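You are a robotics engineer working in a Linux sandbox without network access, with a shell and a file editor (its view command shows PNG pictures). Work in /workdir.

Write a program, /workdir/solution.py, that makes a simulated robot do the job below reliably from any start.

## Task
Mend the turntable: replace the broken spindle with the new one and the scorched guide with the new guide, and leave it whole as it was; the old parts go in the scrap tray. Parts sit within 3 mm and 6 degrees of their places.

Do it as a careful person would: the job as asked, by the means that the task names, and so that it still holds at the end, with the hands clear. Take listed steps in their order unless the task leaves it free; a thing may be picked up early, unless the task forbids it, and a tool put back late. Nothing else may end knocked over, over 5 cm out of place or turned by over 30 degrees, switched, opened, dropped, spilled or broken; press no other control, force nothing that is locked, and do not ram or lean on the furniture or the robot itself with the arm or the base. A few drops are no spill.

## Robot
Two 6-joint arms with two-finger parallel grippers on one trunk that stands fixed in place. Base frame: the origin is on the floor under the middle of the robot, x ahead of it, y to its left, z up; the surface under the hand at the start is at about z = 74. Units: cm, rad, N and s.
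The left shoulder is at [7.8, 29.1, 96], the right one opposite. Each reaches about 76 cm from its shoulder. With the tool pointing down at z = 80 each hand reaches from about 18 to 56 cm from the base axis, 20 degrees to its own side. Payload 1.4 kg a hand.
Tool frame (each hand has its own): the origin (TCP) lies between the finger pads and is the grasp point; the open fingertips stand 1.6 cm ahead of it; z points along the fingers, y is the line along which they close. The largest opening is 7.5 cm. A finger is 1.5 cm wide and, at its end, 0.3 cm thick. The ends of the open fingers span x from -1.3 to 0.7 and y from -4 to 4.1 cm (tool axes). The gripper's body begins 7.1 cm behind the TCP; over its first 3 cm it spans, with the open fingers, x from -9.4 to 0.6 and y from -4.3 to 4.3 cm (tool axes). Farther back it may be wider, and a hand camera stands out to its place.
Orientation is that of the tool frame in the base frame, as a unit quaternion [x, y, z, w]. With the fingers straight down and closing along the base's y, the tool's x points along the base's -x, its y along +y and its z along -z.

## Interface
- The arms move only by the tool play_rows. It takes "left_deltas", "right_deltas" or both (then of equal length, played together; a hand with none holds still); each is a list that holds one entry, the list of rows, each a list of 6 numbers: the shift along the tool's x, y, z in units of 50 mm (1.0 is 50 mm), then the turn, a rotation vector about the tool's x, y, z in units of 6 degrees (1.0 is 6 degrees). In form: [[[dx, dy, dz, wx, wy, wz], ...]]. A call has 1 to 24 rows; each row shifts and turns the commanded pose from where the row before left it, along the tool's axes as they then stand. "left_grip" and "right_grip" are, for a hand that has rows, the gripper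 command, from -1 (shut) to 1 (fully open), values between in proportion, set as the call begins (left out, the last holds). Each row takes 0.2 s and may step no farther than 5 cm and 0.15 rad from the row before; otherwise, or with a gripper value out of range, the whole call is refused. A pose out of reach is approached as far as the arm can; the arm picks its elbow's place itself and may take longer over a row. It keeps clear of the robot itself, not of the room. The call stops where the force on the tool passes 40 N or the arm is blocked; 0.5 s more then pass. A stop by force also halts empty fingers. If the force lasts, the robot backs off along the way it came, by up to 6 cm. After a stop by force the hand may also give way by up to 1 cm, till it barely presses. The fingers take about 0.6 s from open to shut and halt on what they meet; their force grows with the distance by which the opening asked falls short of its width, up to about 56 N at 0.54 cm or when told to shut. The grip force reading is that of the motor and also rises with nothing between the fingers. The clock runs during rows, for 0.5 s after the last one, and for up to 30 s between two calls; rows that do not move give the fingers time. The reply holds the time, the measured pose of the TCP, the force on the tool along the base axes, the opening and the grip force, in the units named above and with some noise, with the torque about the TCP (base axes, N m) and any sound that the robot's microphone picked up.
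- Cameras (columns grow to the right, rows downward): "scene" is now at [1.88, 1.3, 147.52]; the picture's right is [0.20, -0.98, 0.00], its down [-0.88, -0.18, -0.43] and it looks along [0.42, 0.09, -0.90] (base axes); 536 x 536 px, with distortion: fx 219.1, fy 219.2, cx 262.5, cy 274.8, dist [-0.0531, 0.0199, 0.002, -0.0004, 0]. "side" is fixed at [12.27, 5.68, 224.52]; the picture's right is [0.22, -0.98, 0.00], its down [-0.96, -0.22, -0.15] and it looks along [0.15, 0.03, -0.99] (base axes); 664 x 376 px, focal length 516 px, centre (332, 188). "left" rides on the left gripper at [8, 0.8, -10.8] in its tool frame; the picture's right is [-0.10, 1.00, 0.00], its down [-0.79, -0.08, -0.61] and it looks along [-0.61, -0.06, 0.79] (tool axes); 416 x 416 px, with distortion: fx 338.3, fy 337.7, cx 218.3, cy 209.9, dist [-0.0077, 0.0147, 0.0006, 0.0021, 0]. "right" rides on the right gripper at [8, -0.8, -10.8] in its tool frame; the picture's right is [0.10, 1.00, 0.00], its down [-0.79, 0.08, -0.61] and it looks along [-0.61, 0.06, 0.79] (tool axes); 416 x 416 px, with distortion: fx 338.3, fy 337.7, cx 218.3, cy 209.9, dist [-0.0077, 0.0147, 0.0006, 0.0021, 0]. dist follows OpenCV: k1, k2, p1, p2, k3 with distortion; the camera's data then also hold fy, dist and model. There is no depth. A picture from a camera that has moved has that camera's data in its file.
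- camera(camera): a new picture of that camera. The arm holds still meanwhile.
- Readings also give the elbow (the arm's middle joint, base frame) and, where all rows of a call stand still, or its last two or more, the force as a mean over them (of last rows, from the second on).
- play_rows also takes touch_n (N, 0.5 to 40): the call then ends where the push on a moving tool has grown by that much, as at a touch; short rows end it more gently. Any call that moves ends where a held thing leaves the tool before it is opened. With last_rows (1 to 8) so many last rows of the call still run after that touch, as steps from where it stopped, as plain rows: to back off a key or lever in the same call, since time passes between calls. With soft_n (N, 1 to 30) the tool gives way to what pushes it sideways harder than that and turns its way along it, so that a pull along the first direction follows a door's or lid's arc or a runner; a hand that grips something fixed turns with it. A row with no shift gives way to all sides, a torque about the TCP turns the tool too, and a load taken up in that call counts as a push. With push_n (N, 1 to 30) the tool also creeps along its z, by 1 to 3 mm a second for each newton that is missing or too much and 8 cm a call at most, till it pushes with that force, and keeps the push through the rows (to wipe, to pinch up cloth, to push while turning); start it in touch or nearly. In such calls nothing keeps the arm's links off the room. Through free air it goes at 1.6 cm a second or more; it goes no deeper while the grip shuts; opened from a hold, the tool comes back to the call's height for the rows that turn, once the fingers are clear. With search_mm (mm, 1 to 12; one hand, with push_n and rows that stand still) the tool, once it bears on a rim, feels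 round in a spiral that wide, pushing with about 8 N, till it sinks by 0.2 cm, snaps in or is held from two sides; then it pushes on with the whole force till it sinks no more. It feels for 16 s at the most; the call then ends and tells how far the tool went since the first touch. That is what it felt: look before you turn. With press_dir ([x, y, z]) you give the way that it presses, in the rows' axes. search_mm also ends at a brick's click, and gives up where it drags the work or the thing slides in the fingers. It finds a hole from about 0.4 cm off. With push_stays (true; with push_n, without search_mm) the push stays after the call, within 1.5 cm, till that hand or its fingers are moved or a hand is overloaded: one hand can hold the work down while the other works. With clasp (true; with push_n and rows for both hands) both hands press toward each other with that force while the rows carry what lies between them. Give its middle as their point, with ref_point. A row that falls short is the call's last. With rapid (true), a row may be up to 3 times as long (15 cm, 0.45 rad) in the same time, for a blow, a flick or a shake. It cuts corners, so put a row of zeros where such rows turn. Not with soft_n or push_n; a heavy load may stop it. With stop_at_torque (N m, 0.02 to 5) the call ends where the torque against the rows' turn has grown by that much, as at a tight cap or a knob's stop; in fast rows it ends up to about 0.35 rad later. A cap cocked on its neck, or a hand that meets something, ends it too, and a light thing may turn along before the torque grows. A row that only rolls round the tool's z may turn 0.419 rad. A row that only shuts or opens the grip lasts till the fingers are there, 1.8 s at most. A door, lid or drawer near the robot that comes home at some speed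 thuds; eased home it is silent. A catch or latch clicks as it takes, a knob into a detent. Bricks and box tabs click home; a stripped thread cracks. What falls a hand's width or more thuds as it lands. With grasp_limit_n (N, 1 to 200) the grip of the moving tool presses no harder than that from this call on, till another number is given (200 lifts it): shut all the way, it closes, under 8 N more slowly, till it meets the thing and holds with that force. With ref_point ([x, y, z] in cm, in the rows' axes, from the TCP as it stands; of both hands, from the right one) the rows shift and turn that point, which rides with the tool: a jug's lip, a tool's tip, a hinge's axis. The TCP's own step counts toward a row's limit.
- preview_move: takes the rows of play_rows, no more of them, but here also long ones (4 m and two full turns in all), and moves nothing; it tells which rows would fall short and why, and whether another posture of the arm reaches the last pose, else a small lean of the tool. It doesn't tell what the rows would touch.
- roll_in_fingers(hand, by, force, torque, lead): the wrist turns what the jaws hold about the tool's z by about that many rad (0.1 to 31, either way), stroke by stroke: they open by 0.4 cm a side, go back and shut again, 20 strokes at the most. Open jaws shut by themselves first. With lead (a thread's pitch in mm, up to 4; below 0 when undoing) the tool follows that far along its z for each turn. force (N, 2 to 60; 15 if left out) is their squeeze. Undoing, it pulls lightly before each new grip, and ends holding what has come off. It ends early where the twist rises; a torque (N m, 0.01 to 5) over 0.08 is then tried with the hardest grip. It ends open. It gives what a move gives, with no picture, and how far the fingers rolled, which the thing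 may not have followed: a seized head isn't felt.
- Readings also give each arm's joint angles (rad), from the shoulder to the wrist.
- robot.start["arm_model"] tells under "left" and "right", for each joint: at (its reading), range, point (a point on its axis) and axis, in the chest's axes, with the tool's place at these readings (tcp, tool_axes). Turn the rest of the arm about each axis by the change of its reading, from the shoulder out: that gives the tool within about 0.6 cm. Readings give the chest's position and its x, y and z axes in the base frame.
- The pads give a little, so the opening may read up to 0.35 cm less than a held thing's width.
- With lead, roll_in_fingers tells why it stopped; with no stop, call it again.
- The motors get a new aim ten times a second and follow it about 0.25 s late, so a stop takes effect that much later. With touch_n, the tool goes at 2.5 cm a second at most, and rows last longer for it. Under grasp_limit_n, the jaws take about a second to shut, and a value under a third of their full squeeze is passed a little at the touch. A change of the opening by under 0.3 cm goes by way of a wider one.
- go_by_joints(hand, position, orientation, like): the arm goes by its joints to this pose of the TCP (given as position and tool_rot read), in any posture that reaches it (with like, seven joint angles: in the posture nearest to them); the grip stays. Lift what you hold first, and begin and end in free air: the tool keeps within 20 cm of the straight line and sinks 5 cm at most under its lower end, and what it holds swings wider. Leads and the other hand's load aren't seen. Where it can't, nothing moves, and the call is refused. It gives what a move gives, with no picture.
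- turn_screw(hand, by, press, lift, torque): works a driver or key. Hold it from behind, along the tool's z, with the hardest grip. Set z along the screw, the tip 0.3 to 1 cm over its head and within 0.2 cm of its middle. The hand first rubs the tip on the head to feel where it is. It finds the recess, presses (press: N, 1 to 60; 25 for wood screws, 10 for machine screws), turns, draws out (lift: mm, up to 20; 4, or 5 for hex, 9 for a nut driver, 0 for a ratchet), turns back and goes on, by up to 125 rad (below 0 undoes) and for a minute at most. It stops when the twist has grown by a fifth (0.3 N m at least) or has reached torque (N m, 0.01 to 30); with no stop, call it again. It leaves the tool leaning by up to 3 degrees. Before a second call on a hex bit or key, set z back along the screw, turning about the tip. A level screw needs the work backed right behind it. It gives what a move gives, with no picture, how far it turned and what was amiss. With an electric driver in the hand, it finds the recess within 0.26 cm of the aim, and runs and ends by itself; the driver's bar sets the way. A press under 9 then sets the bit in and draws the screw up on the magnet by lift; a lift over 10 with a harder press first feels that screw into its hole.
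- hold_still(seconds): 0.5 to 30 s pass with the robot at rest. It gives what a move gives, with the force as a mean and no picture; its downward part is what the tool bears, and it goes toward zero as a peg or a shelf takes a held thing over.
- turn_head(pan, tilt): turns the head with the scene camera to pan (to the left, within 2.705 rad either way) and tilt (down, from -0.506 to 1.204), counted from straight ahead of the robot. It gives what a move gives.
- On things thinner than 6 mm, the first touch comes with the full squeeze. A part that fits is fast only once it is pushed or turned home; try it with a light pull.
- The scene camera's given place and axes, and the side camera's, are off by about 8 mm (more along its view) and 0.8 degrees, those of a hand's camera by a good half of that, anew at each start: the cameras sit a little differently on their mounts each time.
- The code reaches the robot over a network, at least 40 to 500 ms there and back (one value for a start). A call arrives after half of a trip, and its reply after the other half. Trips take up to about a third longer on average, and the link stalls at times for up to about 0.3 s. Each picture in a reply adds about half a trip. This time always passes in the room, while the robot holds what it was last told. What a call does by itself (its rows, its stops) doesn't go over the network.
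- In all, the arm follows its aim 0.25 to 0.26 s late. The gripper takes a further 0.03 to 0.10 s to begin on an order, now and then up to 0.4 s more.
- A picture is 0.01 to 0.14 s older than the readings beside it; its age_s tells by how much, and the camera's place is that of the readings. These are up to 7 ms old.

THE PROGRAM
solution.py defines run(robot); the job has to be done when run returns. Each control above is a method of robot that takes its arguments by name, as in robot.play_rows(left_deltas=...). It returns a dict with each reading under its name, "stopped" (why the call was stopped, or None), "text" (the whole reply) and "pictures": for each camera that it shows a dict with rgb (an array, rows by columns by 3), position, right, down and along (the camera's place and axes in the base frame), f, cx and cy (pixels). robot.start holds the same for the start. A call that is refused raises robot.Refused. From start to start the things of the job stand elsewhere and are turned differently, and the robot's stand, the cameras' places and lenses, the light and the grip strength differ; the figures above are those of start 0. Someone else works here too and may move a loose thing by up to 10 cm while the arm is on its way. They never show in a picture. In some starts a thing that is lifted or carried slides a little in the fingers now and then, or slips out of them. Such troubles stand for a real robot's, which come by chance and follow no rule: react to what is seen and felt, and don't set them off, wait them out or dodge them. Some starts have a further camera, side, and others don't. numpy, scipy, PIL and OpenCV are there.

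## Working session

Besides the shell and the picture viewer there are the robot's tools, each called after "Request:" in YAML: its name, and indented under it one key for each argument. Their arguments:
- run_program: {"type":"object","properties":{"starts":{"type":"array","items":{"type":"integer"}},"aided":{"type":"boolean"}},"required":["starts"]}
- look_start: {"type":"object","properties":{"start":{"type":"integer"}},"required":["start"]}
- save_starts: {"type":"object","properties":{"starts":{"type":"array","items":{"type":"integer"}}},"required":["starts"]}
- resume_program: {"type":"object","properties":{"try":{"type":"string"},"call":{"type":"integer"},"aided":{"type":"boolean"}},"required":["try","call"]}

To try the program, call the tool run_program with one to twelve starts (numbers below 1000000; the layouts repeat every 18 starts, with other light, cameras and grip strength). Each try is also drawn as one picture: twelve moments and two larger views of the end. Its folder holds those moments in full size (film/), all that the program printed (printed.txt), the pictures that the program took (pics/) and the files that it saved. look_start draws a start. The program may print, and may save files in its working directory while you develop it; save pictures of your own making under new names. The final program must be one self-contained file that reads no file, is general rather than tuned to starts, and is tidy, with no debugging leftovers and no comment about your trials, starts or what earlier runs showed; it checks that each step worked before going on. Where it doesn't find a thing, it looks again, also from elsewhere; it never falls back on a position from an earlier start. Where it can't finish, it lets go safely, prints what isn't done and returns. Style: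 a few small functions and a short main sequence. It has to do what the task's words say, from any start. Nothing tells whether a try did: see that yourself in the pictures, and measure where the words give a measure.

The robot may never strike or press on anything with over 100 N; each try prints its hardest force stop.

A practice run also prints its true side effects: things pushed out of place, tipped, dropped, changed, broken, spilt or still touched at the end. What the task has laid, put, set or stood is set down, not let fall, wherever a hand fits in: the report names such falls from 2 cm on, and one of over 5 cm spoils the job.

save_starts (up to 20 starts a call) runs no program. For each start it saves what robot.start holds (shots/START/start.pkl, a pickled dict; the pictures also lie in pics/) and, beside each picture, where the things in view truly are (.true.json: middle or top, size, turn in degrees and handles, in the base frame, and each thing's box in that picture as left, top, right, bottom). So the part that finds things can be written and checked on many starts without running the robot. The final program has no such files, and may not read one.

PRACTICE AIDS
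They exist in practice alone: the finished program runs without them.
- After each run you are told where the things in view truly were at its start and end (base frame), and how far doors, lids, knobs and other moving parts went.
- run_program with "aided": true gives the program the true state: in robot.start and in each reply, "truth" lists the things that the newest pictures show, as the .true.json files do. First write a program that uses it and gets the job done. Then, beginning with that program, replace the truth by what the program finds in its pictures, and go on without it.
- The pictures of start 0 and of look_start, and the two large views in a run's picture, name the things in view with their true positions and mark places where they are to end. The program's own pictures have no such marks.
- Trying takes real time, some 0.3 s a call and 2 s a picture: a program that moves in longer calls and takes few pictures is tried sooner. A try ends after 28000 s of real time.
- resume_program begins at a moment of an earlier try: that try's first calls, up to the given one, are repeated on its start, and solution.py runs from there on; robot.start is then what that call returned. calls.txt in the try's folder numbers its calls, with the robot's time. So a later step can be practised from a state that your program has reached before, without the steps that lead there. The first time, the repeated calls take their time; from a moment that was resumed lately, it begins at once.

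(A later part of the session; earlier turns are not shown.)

Request:
run_program:
  starts: [3,4,5,8]
  aided: true

```text
start 3: the program ran to its end; ended at 609 s after 244 calls; force stops 0; side effects: none; picture: runs/036_start3/film.png
truly, at the start (base frame, cm): new guide middle [42.5, 36.9, 74.7], turned -68.0 degrees; glass platter middle [43.0, 3.0, 81.1], turned -90.0 degrees; new spindle middle [28.1, -14.2, 75.4], turned -11.0 degrees; scorched guide middle [43.0, 3.0, 79.2], turned -40.0 degrees; scrap top [49.5, -29.0, 74.4], turned -90.0 degrees; drilled block middle [31.5, -22.0, 74.8], turned -90.0 degrees; scrap tray middle [49.5, -29.0, 75.5], turned -90.0 degrees; first new guide wheel middle [45.5, 29.4, 74.7], turned to -0.0 degrees (shut 0.0, open 360.0)
truly, at the end (base frame, cm): new guide middle [43.1, 3.2, 79.2], turned -40.0 degrees; glass platter middle [43.0, 2.9, 81.1], turned -89.0 degrees; new spindle middle [43.0, 2.8, 79.0], turned -89.0 degrees; broken spindle middle [50.3, -29.3, 75.8], turned -92.0 degrees; scorched guide middle [49.9, -28.5, 75.1], turned -44.0 degrees; scrap top [49.5, -29.0, 74.4], turned -90.0 degrees; drilled block middle [31.5, -22.0, 74.8], turned -90.0 degrees; third scorched guide wheel middle [42.2, -30.6, 75.1], turned to -33.2 degrees (shut 0.0, open 360.0); scrap tray middle [49.5, -29.0, 75.5], turned -90.0 degrees
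truly, parts that move: first new guide wheel turns from 0 (shut) to 360 (open) degrees: -0 at the start, -0 to 1.1 on the way, 1.1 at the end; third new guide wheel turns from 0 (shut) to 360 (open) degrees: -0 at the start, -0 to 1.7 on the way, 1.7 at the end; second new guide wheel turns from 0 (shut) to 360 (open) degrees: -0 at the start, -0.9 to -0 on the way, -0.8 at the end; third scorched guide wheel turns from 0 (shut) to 360 (open) degrees: 9 at the start, -33.2 to 9 on the way, -33.2 at the end; first scorched guide wheel turns from 0 (shut) to 360 (open) degrees: 2 at the start, -5.3 to 2 on the way, -5.3 at the end; second scorched guide wheel turns from 0 (shut) to 360 (open) degrees: -3.6 at the start, -3.6 to 3.4 on the way, -1.5 at the end

start 4: the program ran to its end; ended at 596 s after 277 calls; force stops 0; side effects: none; picture: runs/036_start4/film.png
truly, at the start (base frame, cm): new guide middle [52.1, 22.5, 74.7], turned -71.0 degrees; glass platter middle [48.0, -7.0, 81.1], turned -90.0 degrees; new spindle middle [31.6, -26.2, 75.4], turned -121.0 degrees; scrap top [54.5, -39.0, 74.4], turned -90.0 degrees; drilled block middle [36.5, -32.0, 74.8], turned -90.0 degrees; third new guide wheel middle [44.2, 24.1, 74.7], turned to -0.0 degrees (shut 0.0, open 360.0); scrap tray middle [54.5, -39.0, 75.5], turned -90.0 degrees; first new guide wheel middle [54.6, 14.9, 74.7], turned to -0.0 degrees (shut 0.0, open 360.0)
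truly, at the end (base frame, cm): new guide middle [48.1, -6.9, 79.2], turned -40.0 degrees; glass platter middle [48.0, -7.1, 81.1], turned -97.0 degrees; new spindle middle [48.0, -7.2, 79.0], turned -91.0 degrees; broken spindle middle [55.3, -39.2, 75.8], turned -93.0 degrees; scorched guide middle [55.0, -38.8, 75.1], turned -46.0 degrees; scrap top [54.5, -39.0, 74.4], turned -90.0 degrees; drilled block middle [36.5, -32.0, 74.8], turned -90.0 degrees; second scorched guide wheel middle [57.2, -31.1, 75.1], turned to 23.3 degrees (shut 0.0, open 360.0); third scorched guide wheel middle [47.3, -40.8, 75.1], turned to 2.4 degrees (shut 0.0, open 360.0); scrap tray middle [54.5, -39.0, 75.5], turned -90.0 degrees
truly, parts that move: third new guide wheel turns from 0 (shut) to 360 (open) degrees: -0 at the start, -0.1 to -0 on the way, -0.1 at the end; first new guide wheel turns from 0 (shut) to 360 (open) degrees: -0 at the start, -0 to 1 on the way, 1 at the end; second new guide wheel turns from 0 (shut) to 360 (open) degrees: -0 at the start, -1 to -0 on the way, -1 at the end; third scorched guide wheel turns from 0 (shut) to 360 (open) degrees: -0.5 at the start, -0.5 to 2.5 on the way, 2.4 at the end; second scorched guide wheel turns from 0 (shut) to 360 (open) degrees: 16.2 at the start, 16.2 to 23.3 on the way, 23.3 at the end; first scorched guide wheel turns from 0 (shut) to 360 (open) degrees: -4.7 at the start, -4.7 to -4.7 on the way, -4.7 at the end
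new spindle: it does not go home; trying again

start 5: the program ran to its end; ended at 682 s after 314 calls; force stops 0; side effects: none; picture: runs/036_start5/film.png
truly, at the start (base frame, cm): new guide middle [36.1, 29.0, 74.7], turned -84.0 degrees; glass platter middle [33.0, -2.0, 81.1], turned -90.0 degrees; new spindle middle [21.3, -32.5, 75.4], turned 146.0 degrees; scrap top [39.5, -34.0, 74.4], turned -90.0 degrees; drilled block middle [21.5, -27.0, 74.8], turned -90.0 degrees; scrap tray middle [39.5, -34.0, 75.5], turned -90.0 degrees; first new guide wheel middle [36.9, 21.1, 74.7], turned to 0.0 degrees (shut 0.0, open 360.0); leaflet middle [66.4, 1.4, 87.3], turned -84.0 degrees
truly, at the end (base frame, cm): new guide middle [32.9, -2.0, 79.2], turned -40.0 degrees; glass platter middle [32.9, -2.1, 81.1], turned -88.0 degrees; new spindle middle [33.0, -2.2, 79.0], turned -90.0 degrees; broken spindle middle [40.4, -34.1, 75.8], turned -93.0 degrees; scorched guide middle [39.9, -33.8, 75.1], turned -45.0 degrees; scrap top [39.5, -34.0, 74.4], turned -90.0 degrees; drilled block middle [21.5, -27.0, 74.8], turned -90.0 degrees; third scorched guide wheel middle [32.2, -35.9, 75.1], turned to -6.1 degrees (shut 0.0, open 360.0); scrap tray middle [39.5, -34.0, 75.5], turned -90.0 degrees; leaflet middle [66.4, 1.4, 87.3], turned -84.0 degrees; first scorched guide wheel middle [45.6, -39.5, 75.1], turned to -35.2 degrees (shut 0.0, open 360.0)
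truly, parts that move: first new guide wheel turns from 0 (shut) to 360 (open) degrees: 0 at the start, -1.2 to 0 on the way, 0 at the end; third new guide wheel turns from 0 (shut) to 360 (open) degrees: -0 at the start, -0 to 3 on the way, 3 at the end; second new guide wheel turns from 0 (shut) to 360 (open) degrees: -0 at the start, -4.9 to -0 on the way, -4 at the end; third scorched guide wheel turns from 0 (shut) to 360 (open) degrees: -7.9 at the start, -7.9 to -6.1 on the way, -6.1 at the end; second scorched guide wheel turns from 0 (shut) to 360 (open) degrees: -6.7 at the start, -8.5 to -0.2 on the way, -0.2 at the end; first scorched guide wheel turns from 0 (shut) to 360 (open) degrees: -38.6 at the start, -38.6 to -35.2 on the way, -35.2 at the end
new spindle: it does not go home; trying again
new guide: it is not between the fingers; trying again

start 8: the program ran to its end; ended at 518 s after 231 calls; force stops 0; side effects: none; picture: runs/036_start8/film.png
truly, at the start (base frame, cm): new guide middle [44.6, 26.1, 74.7], turned -39.0 degrees; glass platter middle [38.0, -7.0, 81.1], turned -90.0 degrees; new spindle middle [25.4, -26.6, 75.4], turned -170.0 degrees; scrap top [44.5, -39.0, 74.4], turned -90.0 degrees; drilled block middle [26.5, -32.0, 74.8], turned -90.0 degrees; third new guide wheel middle [37.2, 23.2, 74.7], turned to -0.0 degrees (shut 0.0, open 360.0); scrap tray middle [44.5, -39.0, 75.5], turned -90.0 degrees
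truly, at the end (base frame, cm): new guide middle [38.0, -7.0, 79.2], turned -38.0 degrees; glass platter middle [37.8, -7.2, 81.1], turned -90.0 degrees; new spindle middle [38.0, -7.2, 79.0], turned -90.0 degrees; broken spindle middle [45.8, -39.5, 75.8], turned -93.0 degrees; scorched guide middle [45.5, -39.0, 75.1], turned -45.0 degrees; scrap top [44.5, -39.0, 74.4], turned -90.0 degrees; drilled block middle [26.5, -32.0, 74.8], turned -90.0 degrees; third scorched guide wheel middle [37.7, -41.1, 75.1], turned to -1.8 degrees (shut 0.0, open 360.0); scrap tray middle [44.5, -39.0, 75.5], turned -90.0 degrees; leaflet middle [70.1, -1.4, 87.3], turned -92.0 degrees
truly, parts that move: third new guide wheel turns from 0 (shut) to 360 (open) degrees: -0 at the start, -0 to 2.5 on the way, 2.5 at the end; first new guide wheel turns from 0 (shut) to 360 (open) degrees: 0 at the start, 0 to 2.2 on the way, 2.2 at the end; second new guide wheel turns from 0 (shut) to 360 (open) degrees: -0 at the start, -2.9 to -0 on the way, -2.9 at the end; third scorched guide wheel turns from 0 (shut) to 360 (open) degrees: -3.7 at the start, -3.7 to -1.8 on the way, -1.8 at the end; second scorched guide wheel turns from 0 (shut) to 360 (open) degrees: -13.5 at the start, -15 to 8.5 on the way, 8.5 at the end; first scorched guide wheel turns from 0 (shut) to 360 (open) degrees: 3.5 at the start, 3.5 to 5.5 on the way, 5.5 at the end
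glass platter: it is not between the fingers; trying again
new guide: it is not between the fingers; trying again
```

```bash
cd /workdir && cat src/f_arm.py src/g_bench.py
```

```text
# ---------------------------------------------------------------- one arm

STIFFNESS = np.array([80.0, 80.0, 80.0, 11.0, 10.0, 10.0])
FRICTION = np.array([3.6, 4.5, 3.6, 9.5, 10.0, 9.5]) / 1000
UNREAD_SAG = rad([0.0, 0.04, 0.0, 0.34, 0.6, 0.6])
PLAY = rad([0.1, 0.0, 0.0, 0.0, 0.0, 0.1])
FULL_OPENING = 7.5
NO_LOAD = (np.zeros(3), 0.0)
STILL = [[0.0] * 6] * 2


def sweep(start, goal, step):
    """Tool poses seen from the shoulder: round the shoulder, tipping no more than start and goal differ."""
    first, last = joint_angles(start), joint_angles(goal)
    swing = wrap(heading(goal[:3, 3]) - heading(start[:3, 3]))
    spin = last[0] - first[0] - last[5] + first[5]
    spin += wrap(yaw(goal @ inv(start)) - spin)
    unswung, unspun = apply(turn("z", -swing), goal[:3, 3]), turn("z", -spin) @ goal
    count = int(np.ceil(max(norm(goal[:3, 3] - start[:3, 3]), 28 * np.abs(last - first).max(), 1e-6) / step))
    poses = []
    for share in np.arange(1, count + 1) / count:
        poses.append(turn("z", share * spin) @ between(start, unspun, share))
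        poses[-1][:3, 3] = apply(turn("z", share * swing), start[:3, 3] + share * (unswung - start[:3, 3]))
    return poses


def chord(start, goal, bow):
    """A sweep along the straight line, bowed ahead by so much."""
    poses = sweep(start, goal, 9.0)
    for share, pose in zip(np.linspace(0, 1, len(poses) + 1)[1:], poses):
        pose[:3, 3] = start[:3, 3] + share * (goal[:3, 3] - start[:3, 3]) + [bow * np.sin(np.pi * share), 0, 0]
    return poses


def rows_between(start, goal, pace=1.0):
    twist = to_twist(inv(start) @ goal)
    count = int(np.ceil(max(norm(twist[:3]) / 4.8, norm(twist[3:]) / 0.145, 1e-6) / pace))
    moves = Rotation.from_rotvec(-np.outer(np.arange(count) / count, twist[3:])).apply(twist[:3])
    return [(np.r_[move / 5, twist[3:] / rad(6)] / count).round(6).tolist() for move in moves]


class Arm:
    """Moves the tool to true poses: it allows for the joints' friction, sag and false readings."""

    def __init__(self, robot, belief, side):
        self.robot, self.side = robot, side
        self.outward = np.sign(SHOULDERS[side][1])
        lean = np.r_[0, 0, -0.15, rad([-0.38 * self.outward, -0.83, 0])]
        self.shoulder = Unknown(belief, shift(SHOULDERS[side]) @ from_twist(lean), spread([0.5, 0.4, 0.3], 0.3))
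        self.offsets = Unknown(belief, np.eye(4), np.diag(rad([0.7, 0.9, 0.7, 1.8, 1.5, 2.8]) ** 2))
        self.offsets.value[:] = rad([0, 0.55, 0.15, 0, 0, 0])
        self.stray = Unknown(belief, np.eye(4), spread(0.1, 0.2))
        self.slack, self.trim, self.load = np.zeros(6), np.zeros(6), NO_LOAD
        self.command = self.reading = self.tool_reading(robot.start)
        self.angles = joint_angles(self.reading)
        self.opening, self.heard = robot.start[side + "_grip_width"], ""
        self.posture, self.stopped = None, False
        self.mount = inv(shift(SHOULDERS[side]) @ self.reading) @ Picture(robot.start["pictures"][side]).pose
        self.camera = Thing(belief, "camera")
        self.camera.put(self.pose @ self.mount, spread([0.28, 0.28, 0.55], 0.45), self)
        self.fingers = Thing(belief, "fingers")
        self.fingers.put(self.pose, spread(0.01, 0.05), self)

    def tool_reading(self, reply):
        tool = shift(reply[self.side + "_position"] - SHOULDERS[self.side])
        tool[:3, :3] = Rotation.from_quat(reply[self.side + "_tool_rot"]).as_matrix()
        return tool

    def note(self, reading):
        angles = joint_angles(reading)
        keep = np.exp(-norm(angles - self.angles) / 0.8)
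        self.stray.loosen((1 - keep ** 2) * spread(0.1, 0.2), keep)
        self.slack = np.clip(self.slack + self.angles - angles, -PLAY, PLAY)
        self.reading, self.angles = reading, angles

    def torques(self, angles):
        """Joint torques from the arm's own weight and from its load."""
        frames = joint_frames(angles)
        return own_torques(frames), weight_torques(frames, apply(frames[-1], self.load[0]), self.load[1])

    def unread(self, angles):
        return self.offsets.value + self.slack + UNREAD_SAG * sum(self.torques(angles))

    @property
    def frames(self):
        return self.shoulder.local @ joint_frames(self.angles + self.unread(self.angles))

    @property
    def pose(self):
        return self.frames[-1] @ self.stray.local

    def slopes(self):
        return (self.shoulder.columns(adjoint(self.shoulder.local)) + self.stray.columns(adjoint(self.pose))
                + self.offsets.columns(joint_twists(self.frames)))

    def from_shoulder(self, pose):
        return inv(self.shoulder.local) @ pose @ inv(self.stray.local)

    def in_room(self, tool):
        return self.shoulder.local @ tool @ self.stray.local

    def path(self, stations, step):
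        """The poses that the tool passes on its way through the stations."""
        tools = [self.from_shoulder(pose) for pose in stations]
        return [self.in_room(tool) for start, goal in zip(tools, tools[1:]) for tool in sweep(start, goal, step)]

    def room(self, pose):
        """How far the joints stay from their limits at this pose."""
        return joint_room(joint_angles(self.from_shoulder(pose)) - self.offsets.value)

    def swung(self, pose, height):
        """The pose as the shoulder's lifting joint alone would bring it to this height."""
        joint = self.frames[1]
        for _ in range(2):
            rise = np.cross(joint[:3, 1], pose[:3, 3] - joint[:3, 3])[2]
            pose = joint @ turn("y", (height - pose[2, 3]) / rise) @ inv(joint) @ pose
        return pose

    def nudged(self, pose, point):
        """The pose as the three large joints alone would bring it to a point near by."""
        twists = adjoint(inv(pose)) @ joint_twists(self.frames)[:, :3]
        return pose @ from_twist(twists @ np.linalg.solve(twists[:3], apply(inv(pose), point)))

    def call(self, rows, **options):
        reply = self.robot.play_rows(**{self.side + "_deltas": [rows]}, **options)
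        self.note(self.tool_reading(reply))
        self.opening = reply[self.side + "_grip_width"]
        self.heard += reply.get("heard") or ""
        self.posture = list(reply[self.side + "_joint angles"])
        return not reply["stopped"] and "out of reach" not in reply["text"]

    def play(self, rows, **options):
        """Plays rows; tells whether they all ran to their end."""
        if all(self.call(rows[first:first + 24], **options) for first in range(0, len(rows), 24)):
            return True
        self.call(STILL)
        if self.opening < 0.1 or not self.load[1]:
            self.load, self.trim = NO_LOAD, np.zeros(6)
        self.command, self.stopped = joint_frames(self.holding_aim(self.angles))[-1], True
        return False

    def restate(self):
        """A stop leaves the robot's commanded pose known only roughly; this sets it anew."""
        with suppress(self.robot.Refused):
            reply = self.robot.go_by_joints(
                hand=self.side, position=(self.command[:3, 3] + SHOULDERS[self.side]).tolist(),
                orientation=Rotation.from_matrix(self.command[:3, :3]).as_quat().tolist(), like=self.posture)
            self.note(self.tool_reading(reply))
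            self.stopped = bool(reply["stopped"])

    def holding_aim(self, angles):
        own, load = self.torques(angles)
        return angles + self.trim - (load + 0.03 * own) / STIFFNESS

    def move(self, *goals, step=2.5, press=None, **options):
        """Goes through the goals; with press (N) it ends bearing down on whatever it meets."""
        if self.stopped:
            self.restate()
        aims, before, lead = [], self.angles, np.zeros(6)
        for tool in map(self.from_shoulder, self.path([self.pose, *goals], step)):
            angles = joint_angles(tool)
            angles = angles - self.unread(angles)
            lead, before = np.clip(lead + (angles - before) / 0.003, -1, 1), angles
            rest = self.holding_aim(angles)
            aims.append(rest + lead * (FRICTION + PLAY + 0.15 * np.abs(sum(self.torques(angles))) / STIFFNESS))
        if press is None:
            aims += [aims[-1], aims[-1], rest]
        else:
            push = weight_torques(joint_frames(angles), tool[:3, 3], press) / STIFFNESS
            aims += list(aims[-1] + np.outer(np.linspace(0, 1, 3 + int(abs(press))), push))
        commands = [joint_frames(np.clip(aim, *JOINT_RANGES))[-1] for aim in aims]
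        rows = sum(map(rows_between, commands, commands[1:]), rows_between(self.command, commands[0], 0.2))
        self.command = commands[-1]
        done = self.play(rows, **options)
        if done and press is None and joint_room(angles) > 0.03:
            error = np.clip(angles - self.angles, -0.04, 0.04)
            self.trim = np.clip(self.trim + 0.8 * error - 0.55 * np.clip(error, -0.01, 0.01), -0.08, 0.08)
        return done

    def settle(self, goal, cm=0.15, degrees=1.0, tries=4, step=1.0):
        for _ in range(tries):
            if near(self.pose, goal, cm, degrees):
                return True
            self.move(goal, step=step)
        return False

    def grip(self, opening, force=200):
        self.play(STILL, grasp_limit_n=force, **{self.side + "_grip": 2 * opening / FULL_OPENING - 1})

    def look(self):
        picture = Picture(self.robot.camera(camera=self.side)["pictures"][self.side], self.camera)
        self.note(shift(-SHOULDERS[self.side]) @ picture.pose @ inv(self.mount))
        return picture

# ---------------------------------------------------------------- moving about the bench

SIGHT = np.array([-0.42, 0.0, 0.9075])


class GiveUp(Exception):
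    """The job cannot go on."""


def sight_line(arm, pose, point):
    """Balls from the camera to a point; near that they may be in the way of other things."""
    return np.linspace([*apply(pose, arm.mount[:3, 3]), 0], [*point, -3], 30)


def faces(arm, point, distance):
    """Whether the hand's camera has a good view of the point from where it is."""
    seen = apply(inv(arm.pose), point) - arm.mount[:3, 3]
    return 0.65 * distance < norm(seen) < 1.7 * distance and seen @ SIGHT > 0.99 * norm(seen)


class Bench:
    """Both arms and all things; finds ways and viewpoints that keep clear of them."""

    def __init__(self, robot):
        self.belief = Belief()
        self.left, self.right = Arm(robot, self.belief, "left"), Arm(robot, self.belief, "right")
        self.things, self.parts = [], []

    def add(self, kind, name):
        self.things.append(kind(self.belief, name))
        return self.things[-1]

    def other(self, arm):
        return self.left if arm is self.right else self.right

    def hand(self, arm):
        """Balls that stand for the hand and what it holds, in the tool's frame."""
        held = [placed(thing.local, thing.balls) for thing in self.things if thing.holder is arm]
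        return np.concatenate([hand_balls(arm.opening), *held])

    def arm_balls(self, arm, pose, hand=None):
        """The hand and the arm's links at a pose of the tool."""
        joints = (arm.shoulder.local @ joint_frames(joint_angles(arm.from_shoulder(pose))))[:, :3, 3]
        links = balls(np.linspace(joints[1:3], joints[2:4], 7)[1:].reshape(-1, 3), LINK_RADIUS)
        return np.r_[placed(pose, self.hand(arm) if hand is None else hand), links]

    def gap(self, arm, some_balls, but=()):
        """The least distance from the balls to anything but this arm and the things named."""
        points, radii, other = some_balls[:, :3], some_balls[:, 3], self.other(arm)
        found = [points[:, 2] - TABLE_Z, np.where(radii < LINK_RADIUS, distances(ROBOT_SOLIDS, points), np.inf)]
        others = [] if other in but else [self.arm_balls(other, other.pose) + [0, 0, 0, 1.5]]
        for thing in self.things:
            if thing.known and not thing.holder and thing not in but:
                if thing.solids:
                    found.append(distances(thing.solids, apply(inv(thing.pose), points)))
                else:
                    others.append(placed(thing.pose, thing.balls))
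        return min([(np.min(found, 0) - radii).min()] + [clearance(some_balls, group) for group in others])

    def allows(self, arm, pose, gap, room, hand=None, but=()):
        return arm.room(pose) > room and self.gap(arm, self.arm_balls(arm, pose, hand), but) > gap

    def route(self, arm, start, goal, hand=None, but=()):
        """Stations of a free way to the goal, as low as will do, or None."""
        gap = min(1.5, *(self.gap(arm, self.arm_balls(arm, pose, hand), but) - 0.15 for pose in (start, goal)))
        room = min(0.03, arm.room(start) - 0.01)
        lowest = min(start[2, 3], goal[2, 3])
        heights = [lowest] + [height for height in (82, 84, 86, 88, 91, 95, 100) if height > lowest]
        for out, height, bow in product((0, 6, 12), heights, (None, 0, -5)):
            first, last = (arm.from_shoulder(self.lifted(arm, pose, height, out)) for pose in (start, goal))
            middle = [last] if bow is None else chord(first, last, bow)
            way = [arm.in_room(tool) for tool in (first, *middle)] + [goal]
            passed = arm.path([start, *way], 1.5)
            if all(self.allows(arm, pose, gap, room, hand, but) for pose in passed[3::6] + passed):
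                return way
        return None

    @staticmethod
    def lifted(arm, pose, height, out):
        ahead = np.clip(36 - pose[0, 3], 0, out)
        pose = shift(ahead, 0, max(0, height - pose[2, 3])) @ pose
        swing = turn("z", heading(pose[:3, 3] - SHOULDERS[arm.side]))
        pivot = shift(pose[:3, 3]) @ swing
        leaning = [pivot @ turn("y", -rad(lean)) @ inv(pivot) @ pose for lean in (0, 10, 20, 30)]
        return next((tool for tool in leaning[:1 if arm.load[1] else 4] if arm.room(tool) > 0.08), pose)

    def travel(self, arm, goal, step=3.0):
        way = self.route(arm, arm.pose, goal)
        return way is not None and arm.move(*way, step=step)

    def viewpoints(self, arm, point, distance, elevation=65, azimuth=0):
        """Tool poses from which the hand's camera sees the point, those nearest to the wish first."""
        ahead = heading(point - SHOULDERS[arm.side])
        wishes = product(range(-120, 121, 15), (-30, -20, -10, 0, 10), (0.7, 0.85, 1, 1.2, 1.45), (0, -25, 25))
        for aside, higher, farther, roll in sorted(wishes, key=lambda w: norm(np.subtract(w, (0, 0, 1, 0))
                                                                              / (45, 12, 0.25, 25))):
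            view = (turn("z", ahead + rad(azimuth + aside)) @ turn("y", rad(elevation + higher - 65)) @ FINGERS_DOWN
                    @ from_twist(np.r_[0, 0, 0, SIGHT * rad(roll)]))
            pose = shift(point) @ view @ shift(-arm.mount[:3, 3] - SIGHT * distance * farther)
            if self.allows(arm, pose, 2.0, 0.12) and self.gap(arm, sight_line(arm, pose, point), self.parts) > 0:
                yield pose

    def face(self, arm, point, distance, elevation=65, azimuth=0):
        """Turns the hand's camera toward a point."""
        poses = self.viewpoints(arm, point, distance, elevation, azimuth)
        return any(self.travel(arm, pose) for pose in islice(poses, 8))

    def park(self, arm):
        pose = shift(32, 42 * arm.outward, 97) @ turn("z", rad(25) * arm.outward) @ FINGERS_DOWN
        return near(arm.pose, pose, 3, 10) or self.travel(arm, pose)

    def look(self, arm):
        """A picture from the hand's camera, with both hands masked out."""
        picture = arm.look()
        if arm.opening > FULL_OPENING - 0.1:
            observe(picture, arm.fingers, lambda eye: finger_outline(arm.opening), picture.free)
        blank_hand(picture.free, picture, inv(arm.camera.local), arm.opening)
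        other = self.other(arm)
        tool = inv(arm.camera.pose) @ other.pose
        for x, y, z, radius in placed(inv(arm.camera.pose), self.arm_balls(other, other.pose)):
            if z > 3 and radius > 1.4 and np.hypot(x, y) < 1.5 * z:
                centre = np.round(picture.pixels(np.array([x, y, z]))).astype(int)
                cv2.circle(picture.free, centre.tolist(), int(radius * picture.focal[0] / z), 0, -1)
        if tool[2, 3] > 12:
            blank_fingers(picture.free, picture, tool, other.opening, 5)
        return picture

    def unhidden(self, picture, thing, level):
        """The part of the picture in which nothing known hides what lies at this level."""
        free = picture.free.copy()
        for other in self.things:
            if other.known and other is not thing and not (other.clear and thing in self.parts):
                hulls = [apply(other.pose, corners(solid)) for solid in other.solids]
                for hull in hulls or [ball[:3] + circle(ball[3], 0, 8) for ball in placed(other.pose, other.balls)]:
                    above = apply(inv(picture.camera.pose), np.maximum(hull, [-np.inf, -np.inf, level]))
                    if hull[:, 2].max() > level + 0.3 and above[:, 2].min() > 1:
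                        blank(free, picture, above, 2)
        return free
```

```bash
cd /workdir && cat src/h_things.py src/i_find.py
```

```text
# ---------------------------------------------------------------- the things of the job

PAD = np.array([0.0, 0.0, 0.6])
TIP_CORNERS = np.array([[0.69, 0.0, 1.39], [-0.39, 0.0, 1.39]])
PLATTER_SEAT, GUIDE_SEAT, SPINDLE_SEAT = up(3.27), up(0.2), up(1.38) @ turn("z", -np.pi / 2)
Grasp = namedtuple("Grasp", "tool opening widths cost")


def pinch(lean):
    """A tool that points down, leaning about its closing line, with its lowest corner at z = 0."""
    tool = turn("y", -rad(lean)) @ FINGERS_DOWN @ shift(-PAD)
    return up(-apply(tool, TIP_CORNERS)[:, 2].min()) @ tool


def radial_grasps(angles, radius, z, leans, opening, widths, slant=0, cost=0.0):
    """Grasps that close along a radius, with the hand facing either way round."""
    return [Grasp(turn("z", rad(angle)) @ shift(radius, 0, z) @ turn("y", rad(slant)) @ turn("z", rad(way)) @ pinch(lean),
                  opening, widths, cost + (abs(lean - 12) / 60) ** 2)
            for angle, way, lean in product(angles, (90, -90), leans)]


def moved(pose, grasps):
    return [grasp._replace(tool=pose @ grasp.tool) for grasp in grasps]


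def glass_rim(eye, z, channel=DARK):
    """The platter shows a dark line along those parts of its rim that are seen about from above."""
    edges = outline(circle(12.19, z, 180), channel)
    rays = eye - edges.points
    slant = np.arctan2(-(rays * edges.points)[:, :2].sum(1) / 12.19, rays[:, 2])
    return only(edges, (slant > rad(-23)) & (slant < rad(32)))


class Base(Thing):
    """Its frame lies on the hub, 5 cm over the table, with x toward the back wall."""
    solids = (box((-15.3, 15.3), (-15.1, 15.1), (-5, 0.0)), box((14.5, 15.3), (-15.1, 15.1), (0, 4.6)),
              box((-15.3, -9.3), (-15.1, 15.1), (-5, 0.4)), box((9.3, 15), (-15.1, 15.1), (-5, 0.4)),
              box((-15, 15), (9.3, 15.1), (-5, 0.4)), box((-15, 15), (-15.1, -9.3), (-5, 0.4)),
              box((-15, 15), (14.7, 15.1), (-5, 0.9)), box((-15, 15), (-15.1, -14.7), (-5, 0.9)),
              box((-13, 13), (-17.2, 17.2), (-5, -4.6)), box((21, 60), (-30, 38), (-5, 24)),
              box((-80, 80), (76, 120), (-5, 80)))
    rests, cell, distance, covered = spins(up(5), -45, 46, 3), 0.4, 46, True

    well = joined(outline(circle(9.27, 0.46, 120)[::-1], PALE), outline(circle(0.8, 0.16, 24), DARK),
                  outline(circle(0.2, 0.18, 10) + [0, -3.1, 0], RED))

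    def shapes(self):
        return (self.shape if self.covered else lambda eye: self.well,)

    def shape(self, eye):
        """The front edge and the side rails, with the platter in its place."""
        parts = [outline([[-14.52, 14, 0.36], [-14.52, -14, 0.36]], PALE)]
        for side in (1, -1):
            for y, z in [(14.75, 0.89)] if eye[1] * side > 14.75 else [(14.75, 0.31), (15.0, 0.89)]:
                parts.append(outline([[14 * side, y * side, z], [-14 * side, y * side, z]], PALE))
        edges = joined(*parts)
        through = edges.points + (eye - edges.points) * 2.8 / eye[2]
        return joined(only(edges, norm(through[:, :2], axis=1) > 12.7), glass_rim(eye, PLATTER_SEAT[2, 3]))


class Tray(Thing):
    solids = (box((-11.5, 11.5), (-12.5, 12.5), (-3, -2.6)),
              *(box((x - 0.25, x + 0.25), (-12.5, 12.5), (-3, 0)) for x in (-11.3, 11.3)),
              *(box((-11.5, 11.5), (y - 0.25, y + 0.25), (-3, 0)) for y in (-12.3, 12.3)))
    rests, cell, distance = spins(up(3), -90, 90, 3), 0.5, 40

    def shape(self, eye):
        return silhouette(eye, [corners(box((-11.5, 11.5), (-12.5, 12.5), (-3, 0)))], RED, 0.8)


class Block(Thing):
    solids = (cylinder(2.8, (-1.6, 0)),)
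    rests, cell, distance = [up(1.6)], 0.15, 24

    def shape(self, eye):
        return joined(outline(circle(2.8, 0, 48), ANY), outline(circle(0.75, 0, 24), DARK))


class Part(Thing):
    """A thing to be carried: it has grasps, a force to hold it with and a weight."""
    weight, cell, hover, press, on_edge = 0.0, 0.15, 0.9, 1.0, up(2.3)
    lift, entry = 3.0, 0.0

    def droop(self, opening):
        return 0.0


class Spindle(Part):
    """Its frame lies on top of the head, with x toward the lobe that has the red dot."""
    lobe = np.r_[circle(2.46, 0, 4, -0.39, 0.39), circle(2.66, -0.54, 4, -0.386, 0.386),
                 prism(np.array([[1, 0.8, 0], [1, -0.8, 0]]), 0.22)]
    pieces = [prism(circle(1.36, 0, 30), 0.22), prism(circle(0.64, 0, 16), 2.65), *three(lobe)]
    dot = np.array([1.82, 0, 0])
    balls = np.r_[balls(np.concatenate(three([[2.1, 0.5, -0.2], [2.1, -0.5, -0.2], [1, 0, -0.2]])), 0.55),
                  balls([[0, 0, -0.3], [0, 0, -1.2], [0, 0, -2.1]], 0.65)]
    lying = up(1.95) @ turn("y", rad(-58))
    on_edge, on_head = up(2.2) @ turn("y", rad(-85)), turn("y", np.pi)
    rests = spins(up(2.78), 0, 120, 8) + spins(lying, 0, 360, 10)
    along_lobe = radial_grasps((0, 120, 240), 0.62, -1.0, range(-18, 43, 6), 5.6, (3.3, 4.5))
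    across_lobes = moved(shift(-0.4, 0, 0), radial_grasps([90], 0, -1.0, range(-54, 61, 6), 7.0, (4.6, 5.5), cost=0.25))
    by_stem = moved(on_head, radial_grasps((30, 90, 150), 0, 1.0, range(-60, 61, 10), 3.2, (0.9, 1.6), cost=0.5))
    grasps = along_lobe + across_lobes + moved(turn("z", rad(120)), across_lobes) + moved(turn("z", rad(240)), across_lobes) + by_stem
    radius, distance, force, hover, entry, press = 2.7, 22, 25, 0.6, 1.4, 4.0

    def shapes(self):
        return self.shape, partial(self.shape, channel=ANY)

    def stances(self):
        return self.rests, spins(self.on_head, 0, 120, 8)

    def shape(self, eye, channel=PALE):
        edges = silhouette(eye, self.pieces, channel, 0.2)
        return joined(edges, outline(circle(0.2, 0, 10) + self.dot, RED)) if eye[2] > 0.3 * norm(eye) else edges

    def orient(self, picture):
        spots = apply(self.pose, three(np.r_[circle(0.08, 0, 7), circle(0.45, 0, 7)] + self.dot))
        red = sample(picture.channels[RED], picture.locate(spots))
        marks = red[:, :8].mean(1) - red[:, 8:].max(1)
        if marks.max() > 0.2:
            self.spin(rad(120) * marks.argmax())
        return (marks.max() > 0.2) != (tilt(self.pose) > rad(150))


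class BrokenSpindle(Spindle):
    grasps = [grasp._replace(widths=(0.7 * grasp.widths[0], grasp.widths[1])) for grasp in Spindle.grasps]

    def orient(self, picture):
        return super().orient(picture) or self.point[2] < TABLE_Z + 5

    def shape(self, eye, channel=DARK):
        """The ends of the two lobes without the dot are chipped, and so left out."""
        edges = super().shape(eye, channel)
        return only(edges, (norm(edges.points[:, :2], axis=1) < 2.1) | (edges.points[:, 0] > 0.5))


class Guide(Part):
    """Its frame lies in the middle of the band, with x toward a wheel."""
    band = [prism(np.r_[circle(7.14, 0.4, 2, a, a + rad(12)), circle(7.52, 0.4, 2, a, a + rad(12))], 0.8)
            for a in rad(np.arange(0, 360, 12))]
    wheels = three(apply(turn("y", np.pi / 2), prism(circle(0.68, 8.27, 16), 0.55)))
    balls = np.r_[balls(circle(7.4, 0, 48), 0.45), balls(circle(7.8, 0, 3), 0.7)]
    rests, distance = spins(up(0.7), 0, 120, 4), 30
    grasps = radial_grasps([a for a in range(0, 360, 10) if 30 <= a % 120 <= 90], 7.33, -0.05, range(0, 37, 12),
                           1.9, (0.12, 0.9))
    radius, force = 8.3, 30

    def shapes(self):
        return self.shape, self.plain_shape

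    def shape(self, eye):
        return joined(outline(circle(7.52, 0.4, 60), PALE, 1), outline(circle(7.14, 0.4, 60)[::-1], PALE, 1),
                      silhouette(eye, self.wheels, DARK, 0.2, self.band))

    def plain_shape(self, eye, channel=ANY):
        return joined(silhouette(eye, self.band, channel, 0.8, self.wheels),
                      silhouette(eye, self.wheels, channel, 0.2, self.band))


class ScorchedGuide(Guide):
    wheels, share = three(apply(turn("y", np.pi / 2), prism(circle(0.62, 8.2, 16), 0.5))), 0.55

    def shape(self, eye):
        return self.plain_shape(eye, WARM)


class Platter(Part):
    """Its frame lies level with the top of the rim. Its balls reach lower than it does, as it may droop."""
    solids = (cylinder(12.2, (-1.2, 0)), cylinder(11.6, (-2.3, -1.2)))
    balls = np.r_[balls(circle(11.0, -1.4, 36), 1.4), balls(circle(8.2, -2.1, 24), 1.4), balls(circle(2, -1.7, 6), 1.4)]
    lugs = np.concatenate(three(np.r_[circle(0.3, -2, 8), circle(0.5, -2, 16)] + [0, 2.05, 0]))
    rests, distance, clear = [up(2.3)], 34, True
    grasps = radial_grasps(range(0, 360, 15), 11.35, -1.33, range(0, 25, 12), 2.4, (0.2, 0.95), slant=30)
    radius, force, weight, lift = 12.2, 200, 5.6, 4.2

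    def shapes(self):
        return self.shape, partial(self.shape, channel=ANY)

    def shape(self, eye, channel=DARK):
        return glass_rim(eye, 0, channel)

    def orient(self, picture):
        """Over the table its lugs show as pale spots."""
        if self.point[2] < TABLE_Z + 4:
            angles = rad(np.arange(-60, 60))
            spots = np.array([apply(self.pose @ turn("z", angle), self.lugs) for angle in angles])
            pale = sample(picture.channels[PALE], picture.locate(spots))
            self.spin(angles[np.clip(pale / np.median(pale), 0.9, 1.2).mean(1).argmax()])
        return True

    def droop(self, opening):
        """The sloping rim wedges between the fingers: the wider they stay, the lower its far side hangs."""
        return rad(np.interp(opening, (0.4, 0.55, 0.7, 1.0), (-5, 0, 1.5, 13)))



# ---------------------------------------------------------------- finding things

SEARCH = ((0, 0), (0, -16), (0, 16), (14, 0), (-10, 0), (10, -30), (10, 30))
VIEWS = ((1.0, 68, 0), (1.0, 60, 50), (1.0, 60, -50), (1.5, 75, 0), (1.2, 50, 100), (1.2, 50, -100))


class Finder(Bench):
    """Knows the things of the job and finds them with the hands' cameras."""

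    def __init__(self, robot):
        super().__init__(robot)
        self.base, self.tray, self.block = self.add(Base, "base"), self.add(Tray, "scrap tray"), self.add(Block, "drilled block")
        self.platter = self.add(Platter, "glass platter")
        self.old_spindle, self.new_spindle = self.add(BrokenSpindle, "broken spindle"), self.add(Spindle, "new spindle")
        self.old_guide, self.new_guide = self.add(ScorchedGuide, "scorched guide"), self.add(Guide, "new guide")
        self.parts = [thing for thing in self.things if isinstance(thing, Part)]
        self.guess = Thing(self.belief, "guess")

    def see(self, picture, thing):
        """Whether the picture shows the thing about where it is believed to be."""
        covered = thing is self.base and self.base.covered
        free = picture.free if covered else self.unhidden(picture, thing, thing.point[2] + 0.4)
        return thing.known and any(observe(picture, thing, shape, free) for shape in thing.shapes())

    def spot(self, picture, thing, centre, reach, surface=TABLE_Z):
        """Whether the picture shows the thing resting on the surface anywhere near the centre."""
        centre = np.r_[centre[:2], surface + thing.rests[0][2, 3]]
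        free = self.unhidden(picture, thing, centre[2] + 0.4)
        doubt = spread([1.5, 1.5, 0.05], [0.1, 0.1, 4])
        if thing in self.parts:
            doubt = spread([0.6, 0.6, 0.15], [1.5, 1.5, 5]) if surface == TABLE_Z else spread(0.6, 5)

        def fit(pose):
            self.guess.put(pose, doubt)
            return measure(picture, self.guess, shape, free)[0], pose

        for stance, shape in product(thing.stances(), thing.shapes()):
            rests = [up(surface) @ rest for rest in stance]
            fits = map(fit, likely_poses(picture, free, shape, rests, centre, reach, thing.cell))
            best, pose = max(fits, key=lambda found: found[0].count * found[0].share)
            if best.share > thing.share + 0.05 and best.count > 0.3 * len(shape(inv(best.pose)[:3, 3]).points):
                thing.put(pose, doubt)
                if observe(picture, thing, shape, free) and thing.orient(picture):
                    return True
        return False

    def views(self, arm, point, distance):
        """Pictures of a point from one side after another."""
        ready = bool(faces(arm, point, distance))
        if ready:
            yield self.look(arm)
        for farther, elevation, azimuth in VIEWS[ready:]:
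            if self.face(arm, point, distance * farther, elevation, azimuth):
                yield self.look(arm)

    def identify(self, picture, thing, centre):
        """Whether the picture shows the thing, where it was or else on the table, the base or the tray."""
        surfaces = [TABLE_Z] + [TABLE_Z + 5.1, TABLE_Z + 0.8] * (thing.known and thing in self.parts)
        if thing in self.parts and norm(centre - self.base.point) < 12:
            self.see(picture, self.base)
        if self.see(picture, thing) and thing.orient(picture):
            return True
        return any(self.spot(picture, thing, centre, 18, z) for z in surfaces)

    def find(self, thing, point=None, arm=None, patience=len(SEARCH)):
        """Looks for a thing round the point or where it was last, then farther off."""
        point = thing.point if point is None else point
        for count, (x, y) in enumerate(SEARCH[:patience]):
            place = point + [x, y, 0]
            looker = arm or (self.left if place[1] > self.base.point[1] + 3 else self.right)
            self.park(self.other(looker))
            distance = thing.distance + 12 * (count > 0 or not thing.known) * (thing.distance < 35)
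            if any(self.identify(picture, thing, place) for picture in islice(self.views(looker, place, distance), 2 if count else 6)):
                return True
            arm = None
        return False

    def require(self, thing, *where):
        if not self.find(thing, *where):
            raise GiveUp(f"the {thing.name} is not to be seen")

    def calibrate(self, arm):
        """Views of the base from several sides show how far the arm's readings are off."""
        self.park(self.other(arm))
        shown = filter(lambda picture: self.see(picture, self.base), self.views(arm, self.base.point, 40))
        if len(list(islice(shown, 3))) < 2:
            raise GiveUp(f"the {arm.side} camera does not show the base")

    def survey(self):
        """Finds the base, the tray and the block."""
        for arm in (self.left, self.right):
            self.look(arm)
        self.require(self.base, np.array([40, 0, TABLE_Z + 5]), self.left)
        self.platter.put(self.base.pose @ PLATTER_SEAT, spread(0.3, 1))
        self.calibrate(self.right)
        self.require(self.tray, apply(self.base.pose, [0, -30, -3]))
        self.find(self.block, apply(self.base.pose, [-12, -26, -3]), patience=1)
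        self.calibrate(self.left)
        self.base.covered = False
        self.base.loosen(spread([0.15, 0.15, 0.03], [0, 0, 0.2]))
        for part, seat in ((self.platter, PLATTER_SEAT), (self.old_guide, GUIDE_SEAT), (self.old_spindle, SPINDLE_SEAT)):
            part.put(self.base.pose @ seat, spread([0.5, 0.5, 0.1], [0.5, 0.5, 2]))

    def free_place(self, arm, middle, radius, wish):
        """Looks round the middle for the place nearest to the wish that has so much bare table about it."""
        grid = level_grid(np.r_[middle[:2], TABLE_Z], 36, 1.0)
        bare, wood = np.zeros(grid.shape[:2], np.uint8), None
        for x, y in ((0, 0), (-8, 12), (10, 12), (16, -4), (-10, -4), (2, 20)):
            if self.face(arm, middle + [x, y * arm.outward, 0], 48, 60):
                picture = self.look(arm)
                pixels = picture.locate(grid)
                seen = sample(self.unhidden(picture, None, TABLE_Z), pixels) > 0.99
                red, green, blue = cv2.split(np.log(sample(picture.channels[ANY], pixels) + 0.05))
                tint = np.dstack([red - blue, red - green, green / 3])
                wood = np.median(tint[seen & (norm(grid - middle, axis=2) < 15)], 0) if wood is None else wood
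                bare[seen & (norm(tint - wood, axis=2) < 0.2)] = 1
                places = grid[cv2.distanceTransform(np.pad(bare, 1), cv2.DIST_L2, 5)[1:-1, 1:-1] > radius]
                if len(places) > 10:
                    return places[norm(places[:, :2] - wish[:2], axis=1).argmin()]
        raise GiveUp("there is no room on the table")
```

View /workdir/runs/036_start4/film.png

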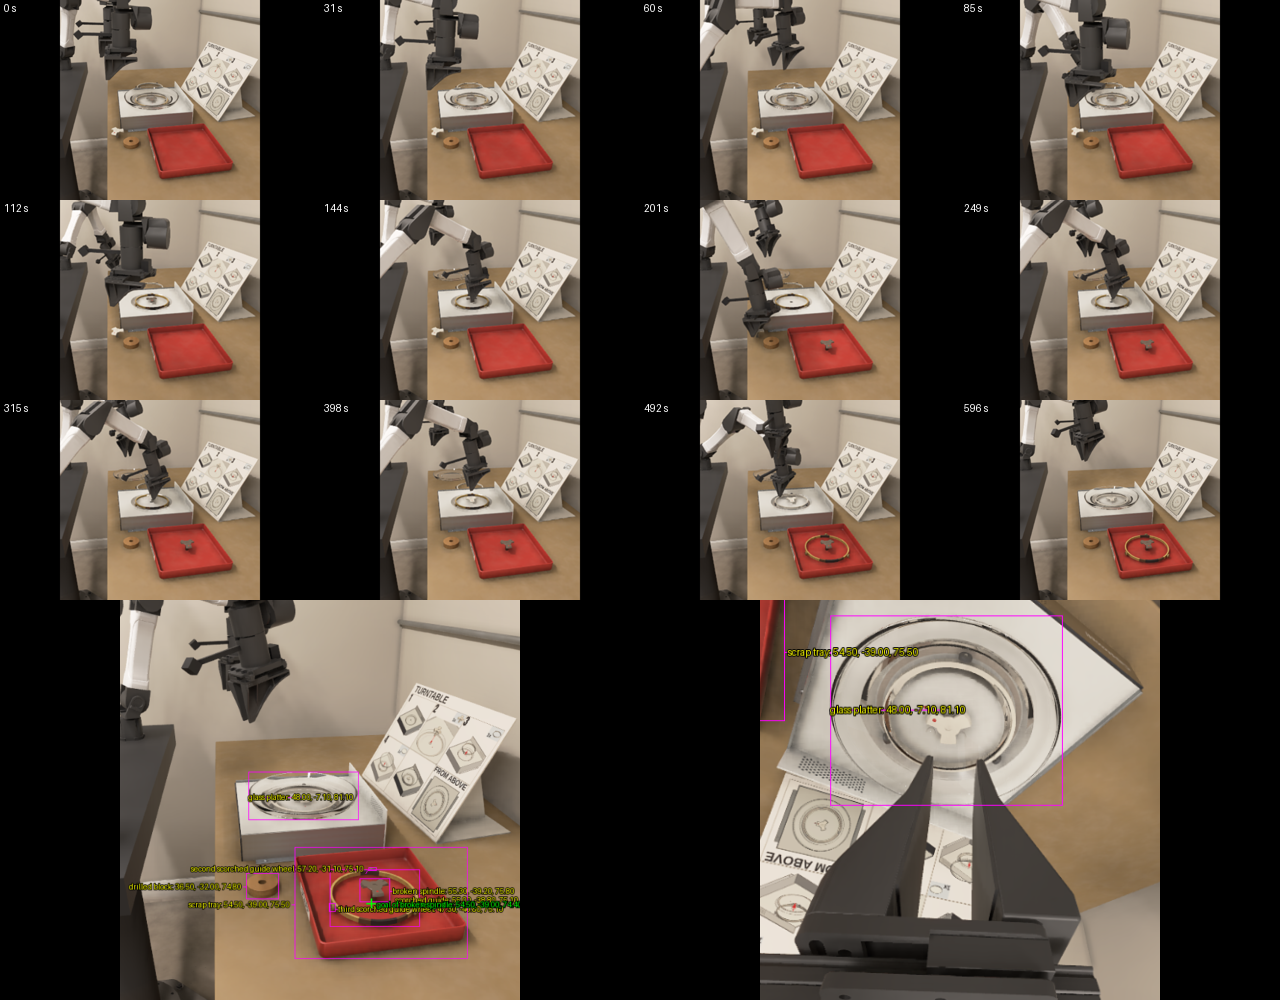

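```bash
cd /workdir && cat dev/rec.py dev/z0.py && cat mk.py
```

```text
import pickle, time
np.set_printoptions(precision=2, suppress=True, linewidth=190)
import builtins
_out=open('dbg.txt','w')
def dprint(*a): builtins.print(*a,file=_out,flush=True)
def print(*a): builtins.print(*a);dprint('>>',*a)
SNAP=globals().get('SNAP')
BENCH=[]
def plain(v): return isinstance(v,(np.ndarray,float,int,bool,str,np.generic,type(None))) or type(v) in (tuple,list) and all(map(plain,v))
def objects(b):
    O={'bench':b,'belief':b.belief}
    for a in (b.left,b.right):
        O[a.side]=a
        for k,v in vars(a).items():
            if isinstance(v,Unknown): O[a.side+k]=v
    for t in b.things: O[t.name]=t
    return O
def snapshot(b):
    return pickle.dumps({n:{k:(('arm',v.side) if isinstance(v,Arm) else v) for k,v in vars(o).items() if (plain(v) or isinstance(v,Arm)) and k not in ('balls','solids','rests')} for n,o in objects(b).items()})
def restore(b):
    if not SNAP: return False
    import base64,zlib
    D=pickle.loads(zlib.decompress(base64.b64decode(SNAP)))
    for n,o in objects(b).items():
        for k,v in D.get(n,{}).items():
            if n=='belief':
                cur=getattr(o,k);cur[tuple(slice(0,m) for m in v.shape)]=v
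            else: setattr(o,k,getattr(b,v[1]) if type(v) is tuple and len(v)==2 and isinstance(v[0],str) and v[0]=='arm' else v)
    return True
_binit=Bench.__init__
def binit(self,r): _binit(self,r);BENCH.append(self)
Bench.__init__=binit
class Rec:
    def __init__(s,r):
        s._r=r;s.start=dict(r.start);s.log=[('start',{},s.start)];s.Refused=r.Refused;s.last=r.start;s.truth={};s.note(r.start);s.snaps={};s.n0=globals().get('CALL0',0)
        if s.start['t']>1:
            if not SNAP:
                for h in ('left','right'): s.start.update(r.go_by_joints(hand=h,position=s.start[h+'_position'],orientation=s.start[h+'_tool_rot']));s.n0+=1
            s.start['pictures']={h:r.camera(camera=h)['pictures'][h] for h in ('left','right')};s.n0+=2
        s.log+=[('none',{},{})]*s.n0
    def note(s,o): s.truth.update({t['name']:t for t in o.get('truth',[])})
    def snap(s):
        if BENCH: s.snaps[len(s.log)-1]=snapshot(BENCH[0])
    def __getattr__(s,n):
        def f(**k):
            o=getattr(s._r,n)(**k);s.log.append((n,k,o));s.last=o;s.note(o);return o
        return f
    def save(s):
        s.snap();pickle.dump(s.log,open('log.pkl','wb'));pickle.dump(s.snaps,open('snaps.pkl','wb'))
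    def tr(s,*names):
        for t in s.last.get('truth',[]):
            if t['name'] in names: dprint('    TRUE',t['name'],t['centre'],'yaw',t['yaw'],'tilt',t['tilt'],t['foot_top_z'])
def run(robot):
    r=Rec(robot)
    try: main(r)
    except Exception as e:
        import traceback;dprint(traceback.format_exc());print('EXC',repr(e)[:200])
    finally: r.save()
DBG={'n':0,'obs':[]}
def pstr(P): return '%s yaw %.1f tilt %.1f'%(P[:3,3],np.degrees(yaw(P)),np.degrees(tilt(P)))
_measure,_observe,_look,_move=measure,observe,Arm.look,Arm.move
def measure(*a):
    out=_measure(*a);DBG['m']=out;return out
def observe(picture,thing,shape,free):
    ok=_observe(picture,thing,shape,free);fit,(sl,prior,ch,post)=DBG['m'];E=shape(inv(fit.pose)[:3,3]);usual=shape==getattr(thing,'shape',shape)
    DBG['obs'].append(dict(n=picture.n,name=thing.name,ok=ok,fit=fit.pose,share=fit.share,cam=picture.camera.pose,pose=thing.pose,prior=prior,change=ch,pts=E.points,free=np.packbits(free>.5),usual=usual))
    tr={t['name']:t for t in picture.truth}.get(thing.name)
    b=BENCH[0];rel='rel %s'%apply(inv(b.base.pose),thing.point) if thing is not b.base and norm(thing.point-b.base.point)<9 else ''
    if thing.name!='fingers' and (usual or ok): dprint('   pic',picture.n,picture.camera.holder.side[0],thing.name,('OK' if ok else 'NO')+'*'*(not usual),'%.2f/%d chi %.0f'%(fit.share,fit.count,ch@inv(prior)@ch),pstr(thing.pose),rel,'TRUE %s %s %s'%(tr['centre'],tr['yaw'],tr['tilt']) if tr else '')
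    return ok
def look_(self):
    p=_look(self);p.n=len(self.robot.log)-1;p.truth=self.robot.last.get('truth',[]);self.robot.last['cam']=self.camera.pose;self.robot.last['mount']=self.camera.local;self.robot.last['opening']=self.opening;self.robot.log[0][2]['obs']=DBG['obs'];return p
def move_(self,*g,**k):
    self.robot.snap();ok=_move(self,*g,**k);e=to_twist(self.pose@inv(g[-1]));o=self.robot.last
    dprint('#%d t%.0f'%(len(self.robot.log)-1,o['t']),self.side[0],'to',g[-1][:3,3].round(1),'err',self.pose[:3,3]-g[-1][:3,3],np.degrees(e[3:]).round(1),'trim %.0f'%(abs(self.trim).max()*1e3),'Fz',o[self.side+'_contact_force'][2],'w',self.opening,k.get('press',''),'' if ok else 'STOP %s'%self.robot.log[-2][2].get('stopped'),o.get('heard') or '',*[l for l in o['text'].split('\n') if 'leant' in l])
    return ok
Arm.look,Arm.move=look_,move_
def main(r):
    b=Job(r);steps=[b.survey,b.set_platter_aside,b.find_old_guide,b.replace_spindle,b.replace_guide,b.put_platter_back]
    b.stage=0;restore(b)
    for i in range(b.stage,len(steps)):
        b.stage=i;dprint('=====',steps[i].__name__,len(r.log)-1);steps[i]()
import sys,glob,pickle,zlib,base64
script=sys.argv[1];out=''.join(open(f).read() for f in sorted(glob.glob('/workdir/src/*.py')))
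if script!='final':
    if len(sys.argv)>2:
        out+='CALL0=%s\n'%sys.argv[3]
        f=glob.glob('/workdir/runs/%s*/snaps.pkl'%sys.argv[2])
        if f: out+='SNAP=%r\n'%base64.b64encode(zlib.compress(pickle.load(open(sorted(f)[0],'rb'))[int(sys.argv[3])]))
    out+=''.join(open('/workdir/dev/%s.py'%n).read() for n in ['rec']+script.split('+'))
open('/workdir/solution.py','w').write(out);compile(out,'solution.py','exec')
```

```bash
cd /workdir && grep -n "=====\|>>" runs/036_start4/dbg.txt runs/036_start5/dbg.txt; awk '/>> new spindle/{print NR}' runs/036_start4/dbg.txt
```

```text
runs/036_start4/dbg.txt:1:===== survey 0
runs/036_start4/dbg.txt:23:===== set_platter_aside 23
runs/036_start4/dbg.txt:45:===== find_old_guide 50
runs/036_start4/dbg.txt:49:===== replace_spindle 52
runs/036_start4/dbg.txt:149:>> new spindle: it does not go home; trying again
runs/036_start4/dbg.txt:189:===== replace_guide 185
runs/036_start4/dbg.txt:250:===== put_platter_back 246
runs/036_start5/dbg.txt:1:===== survey 0
runs/036_start5/dbg.txt:23:===== set_platter_aside 23
runs/036_start5/dbg.txt:45:===== find_old_guide 52
runs/036_start5/dbg.txt:49:===== replace_spindle 54
runs/036_start5/dbg.txt:180:>> new spindle: it does not go home; trying again
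runs/036_start5/dbg.txt:238:===== replace_guide 210
runs/036_start5/dbg.txt:273:>> new guide: it is not between the fingers; trying again
runs/036_start5/dbg.txt:304:===== put_platter_back 283
149
```

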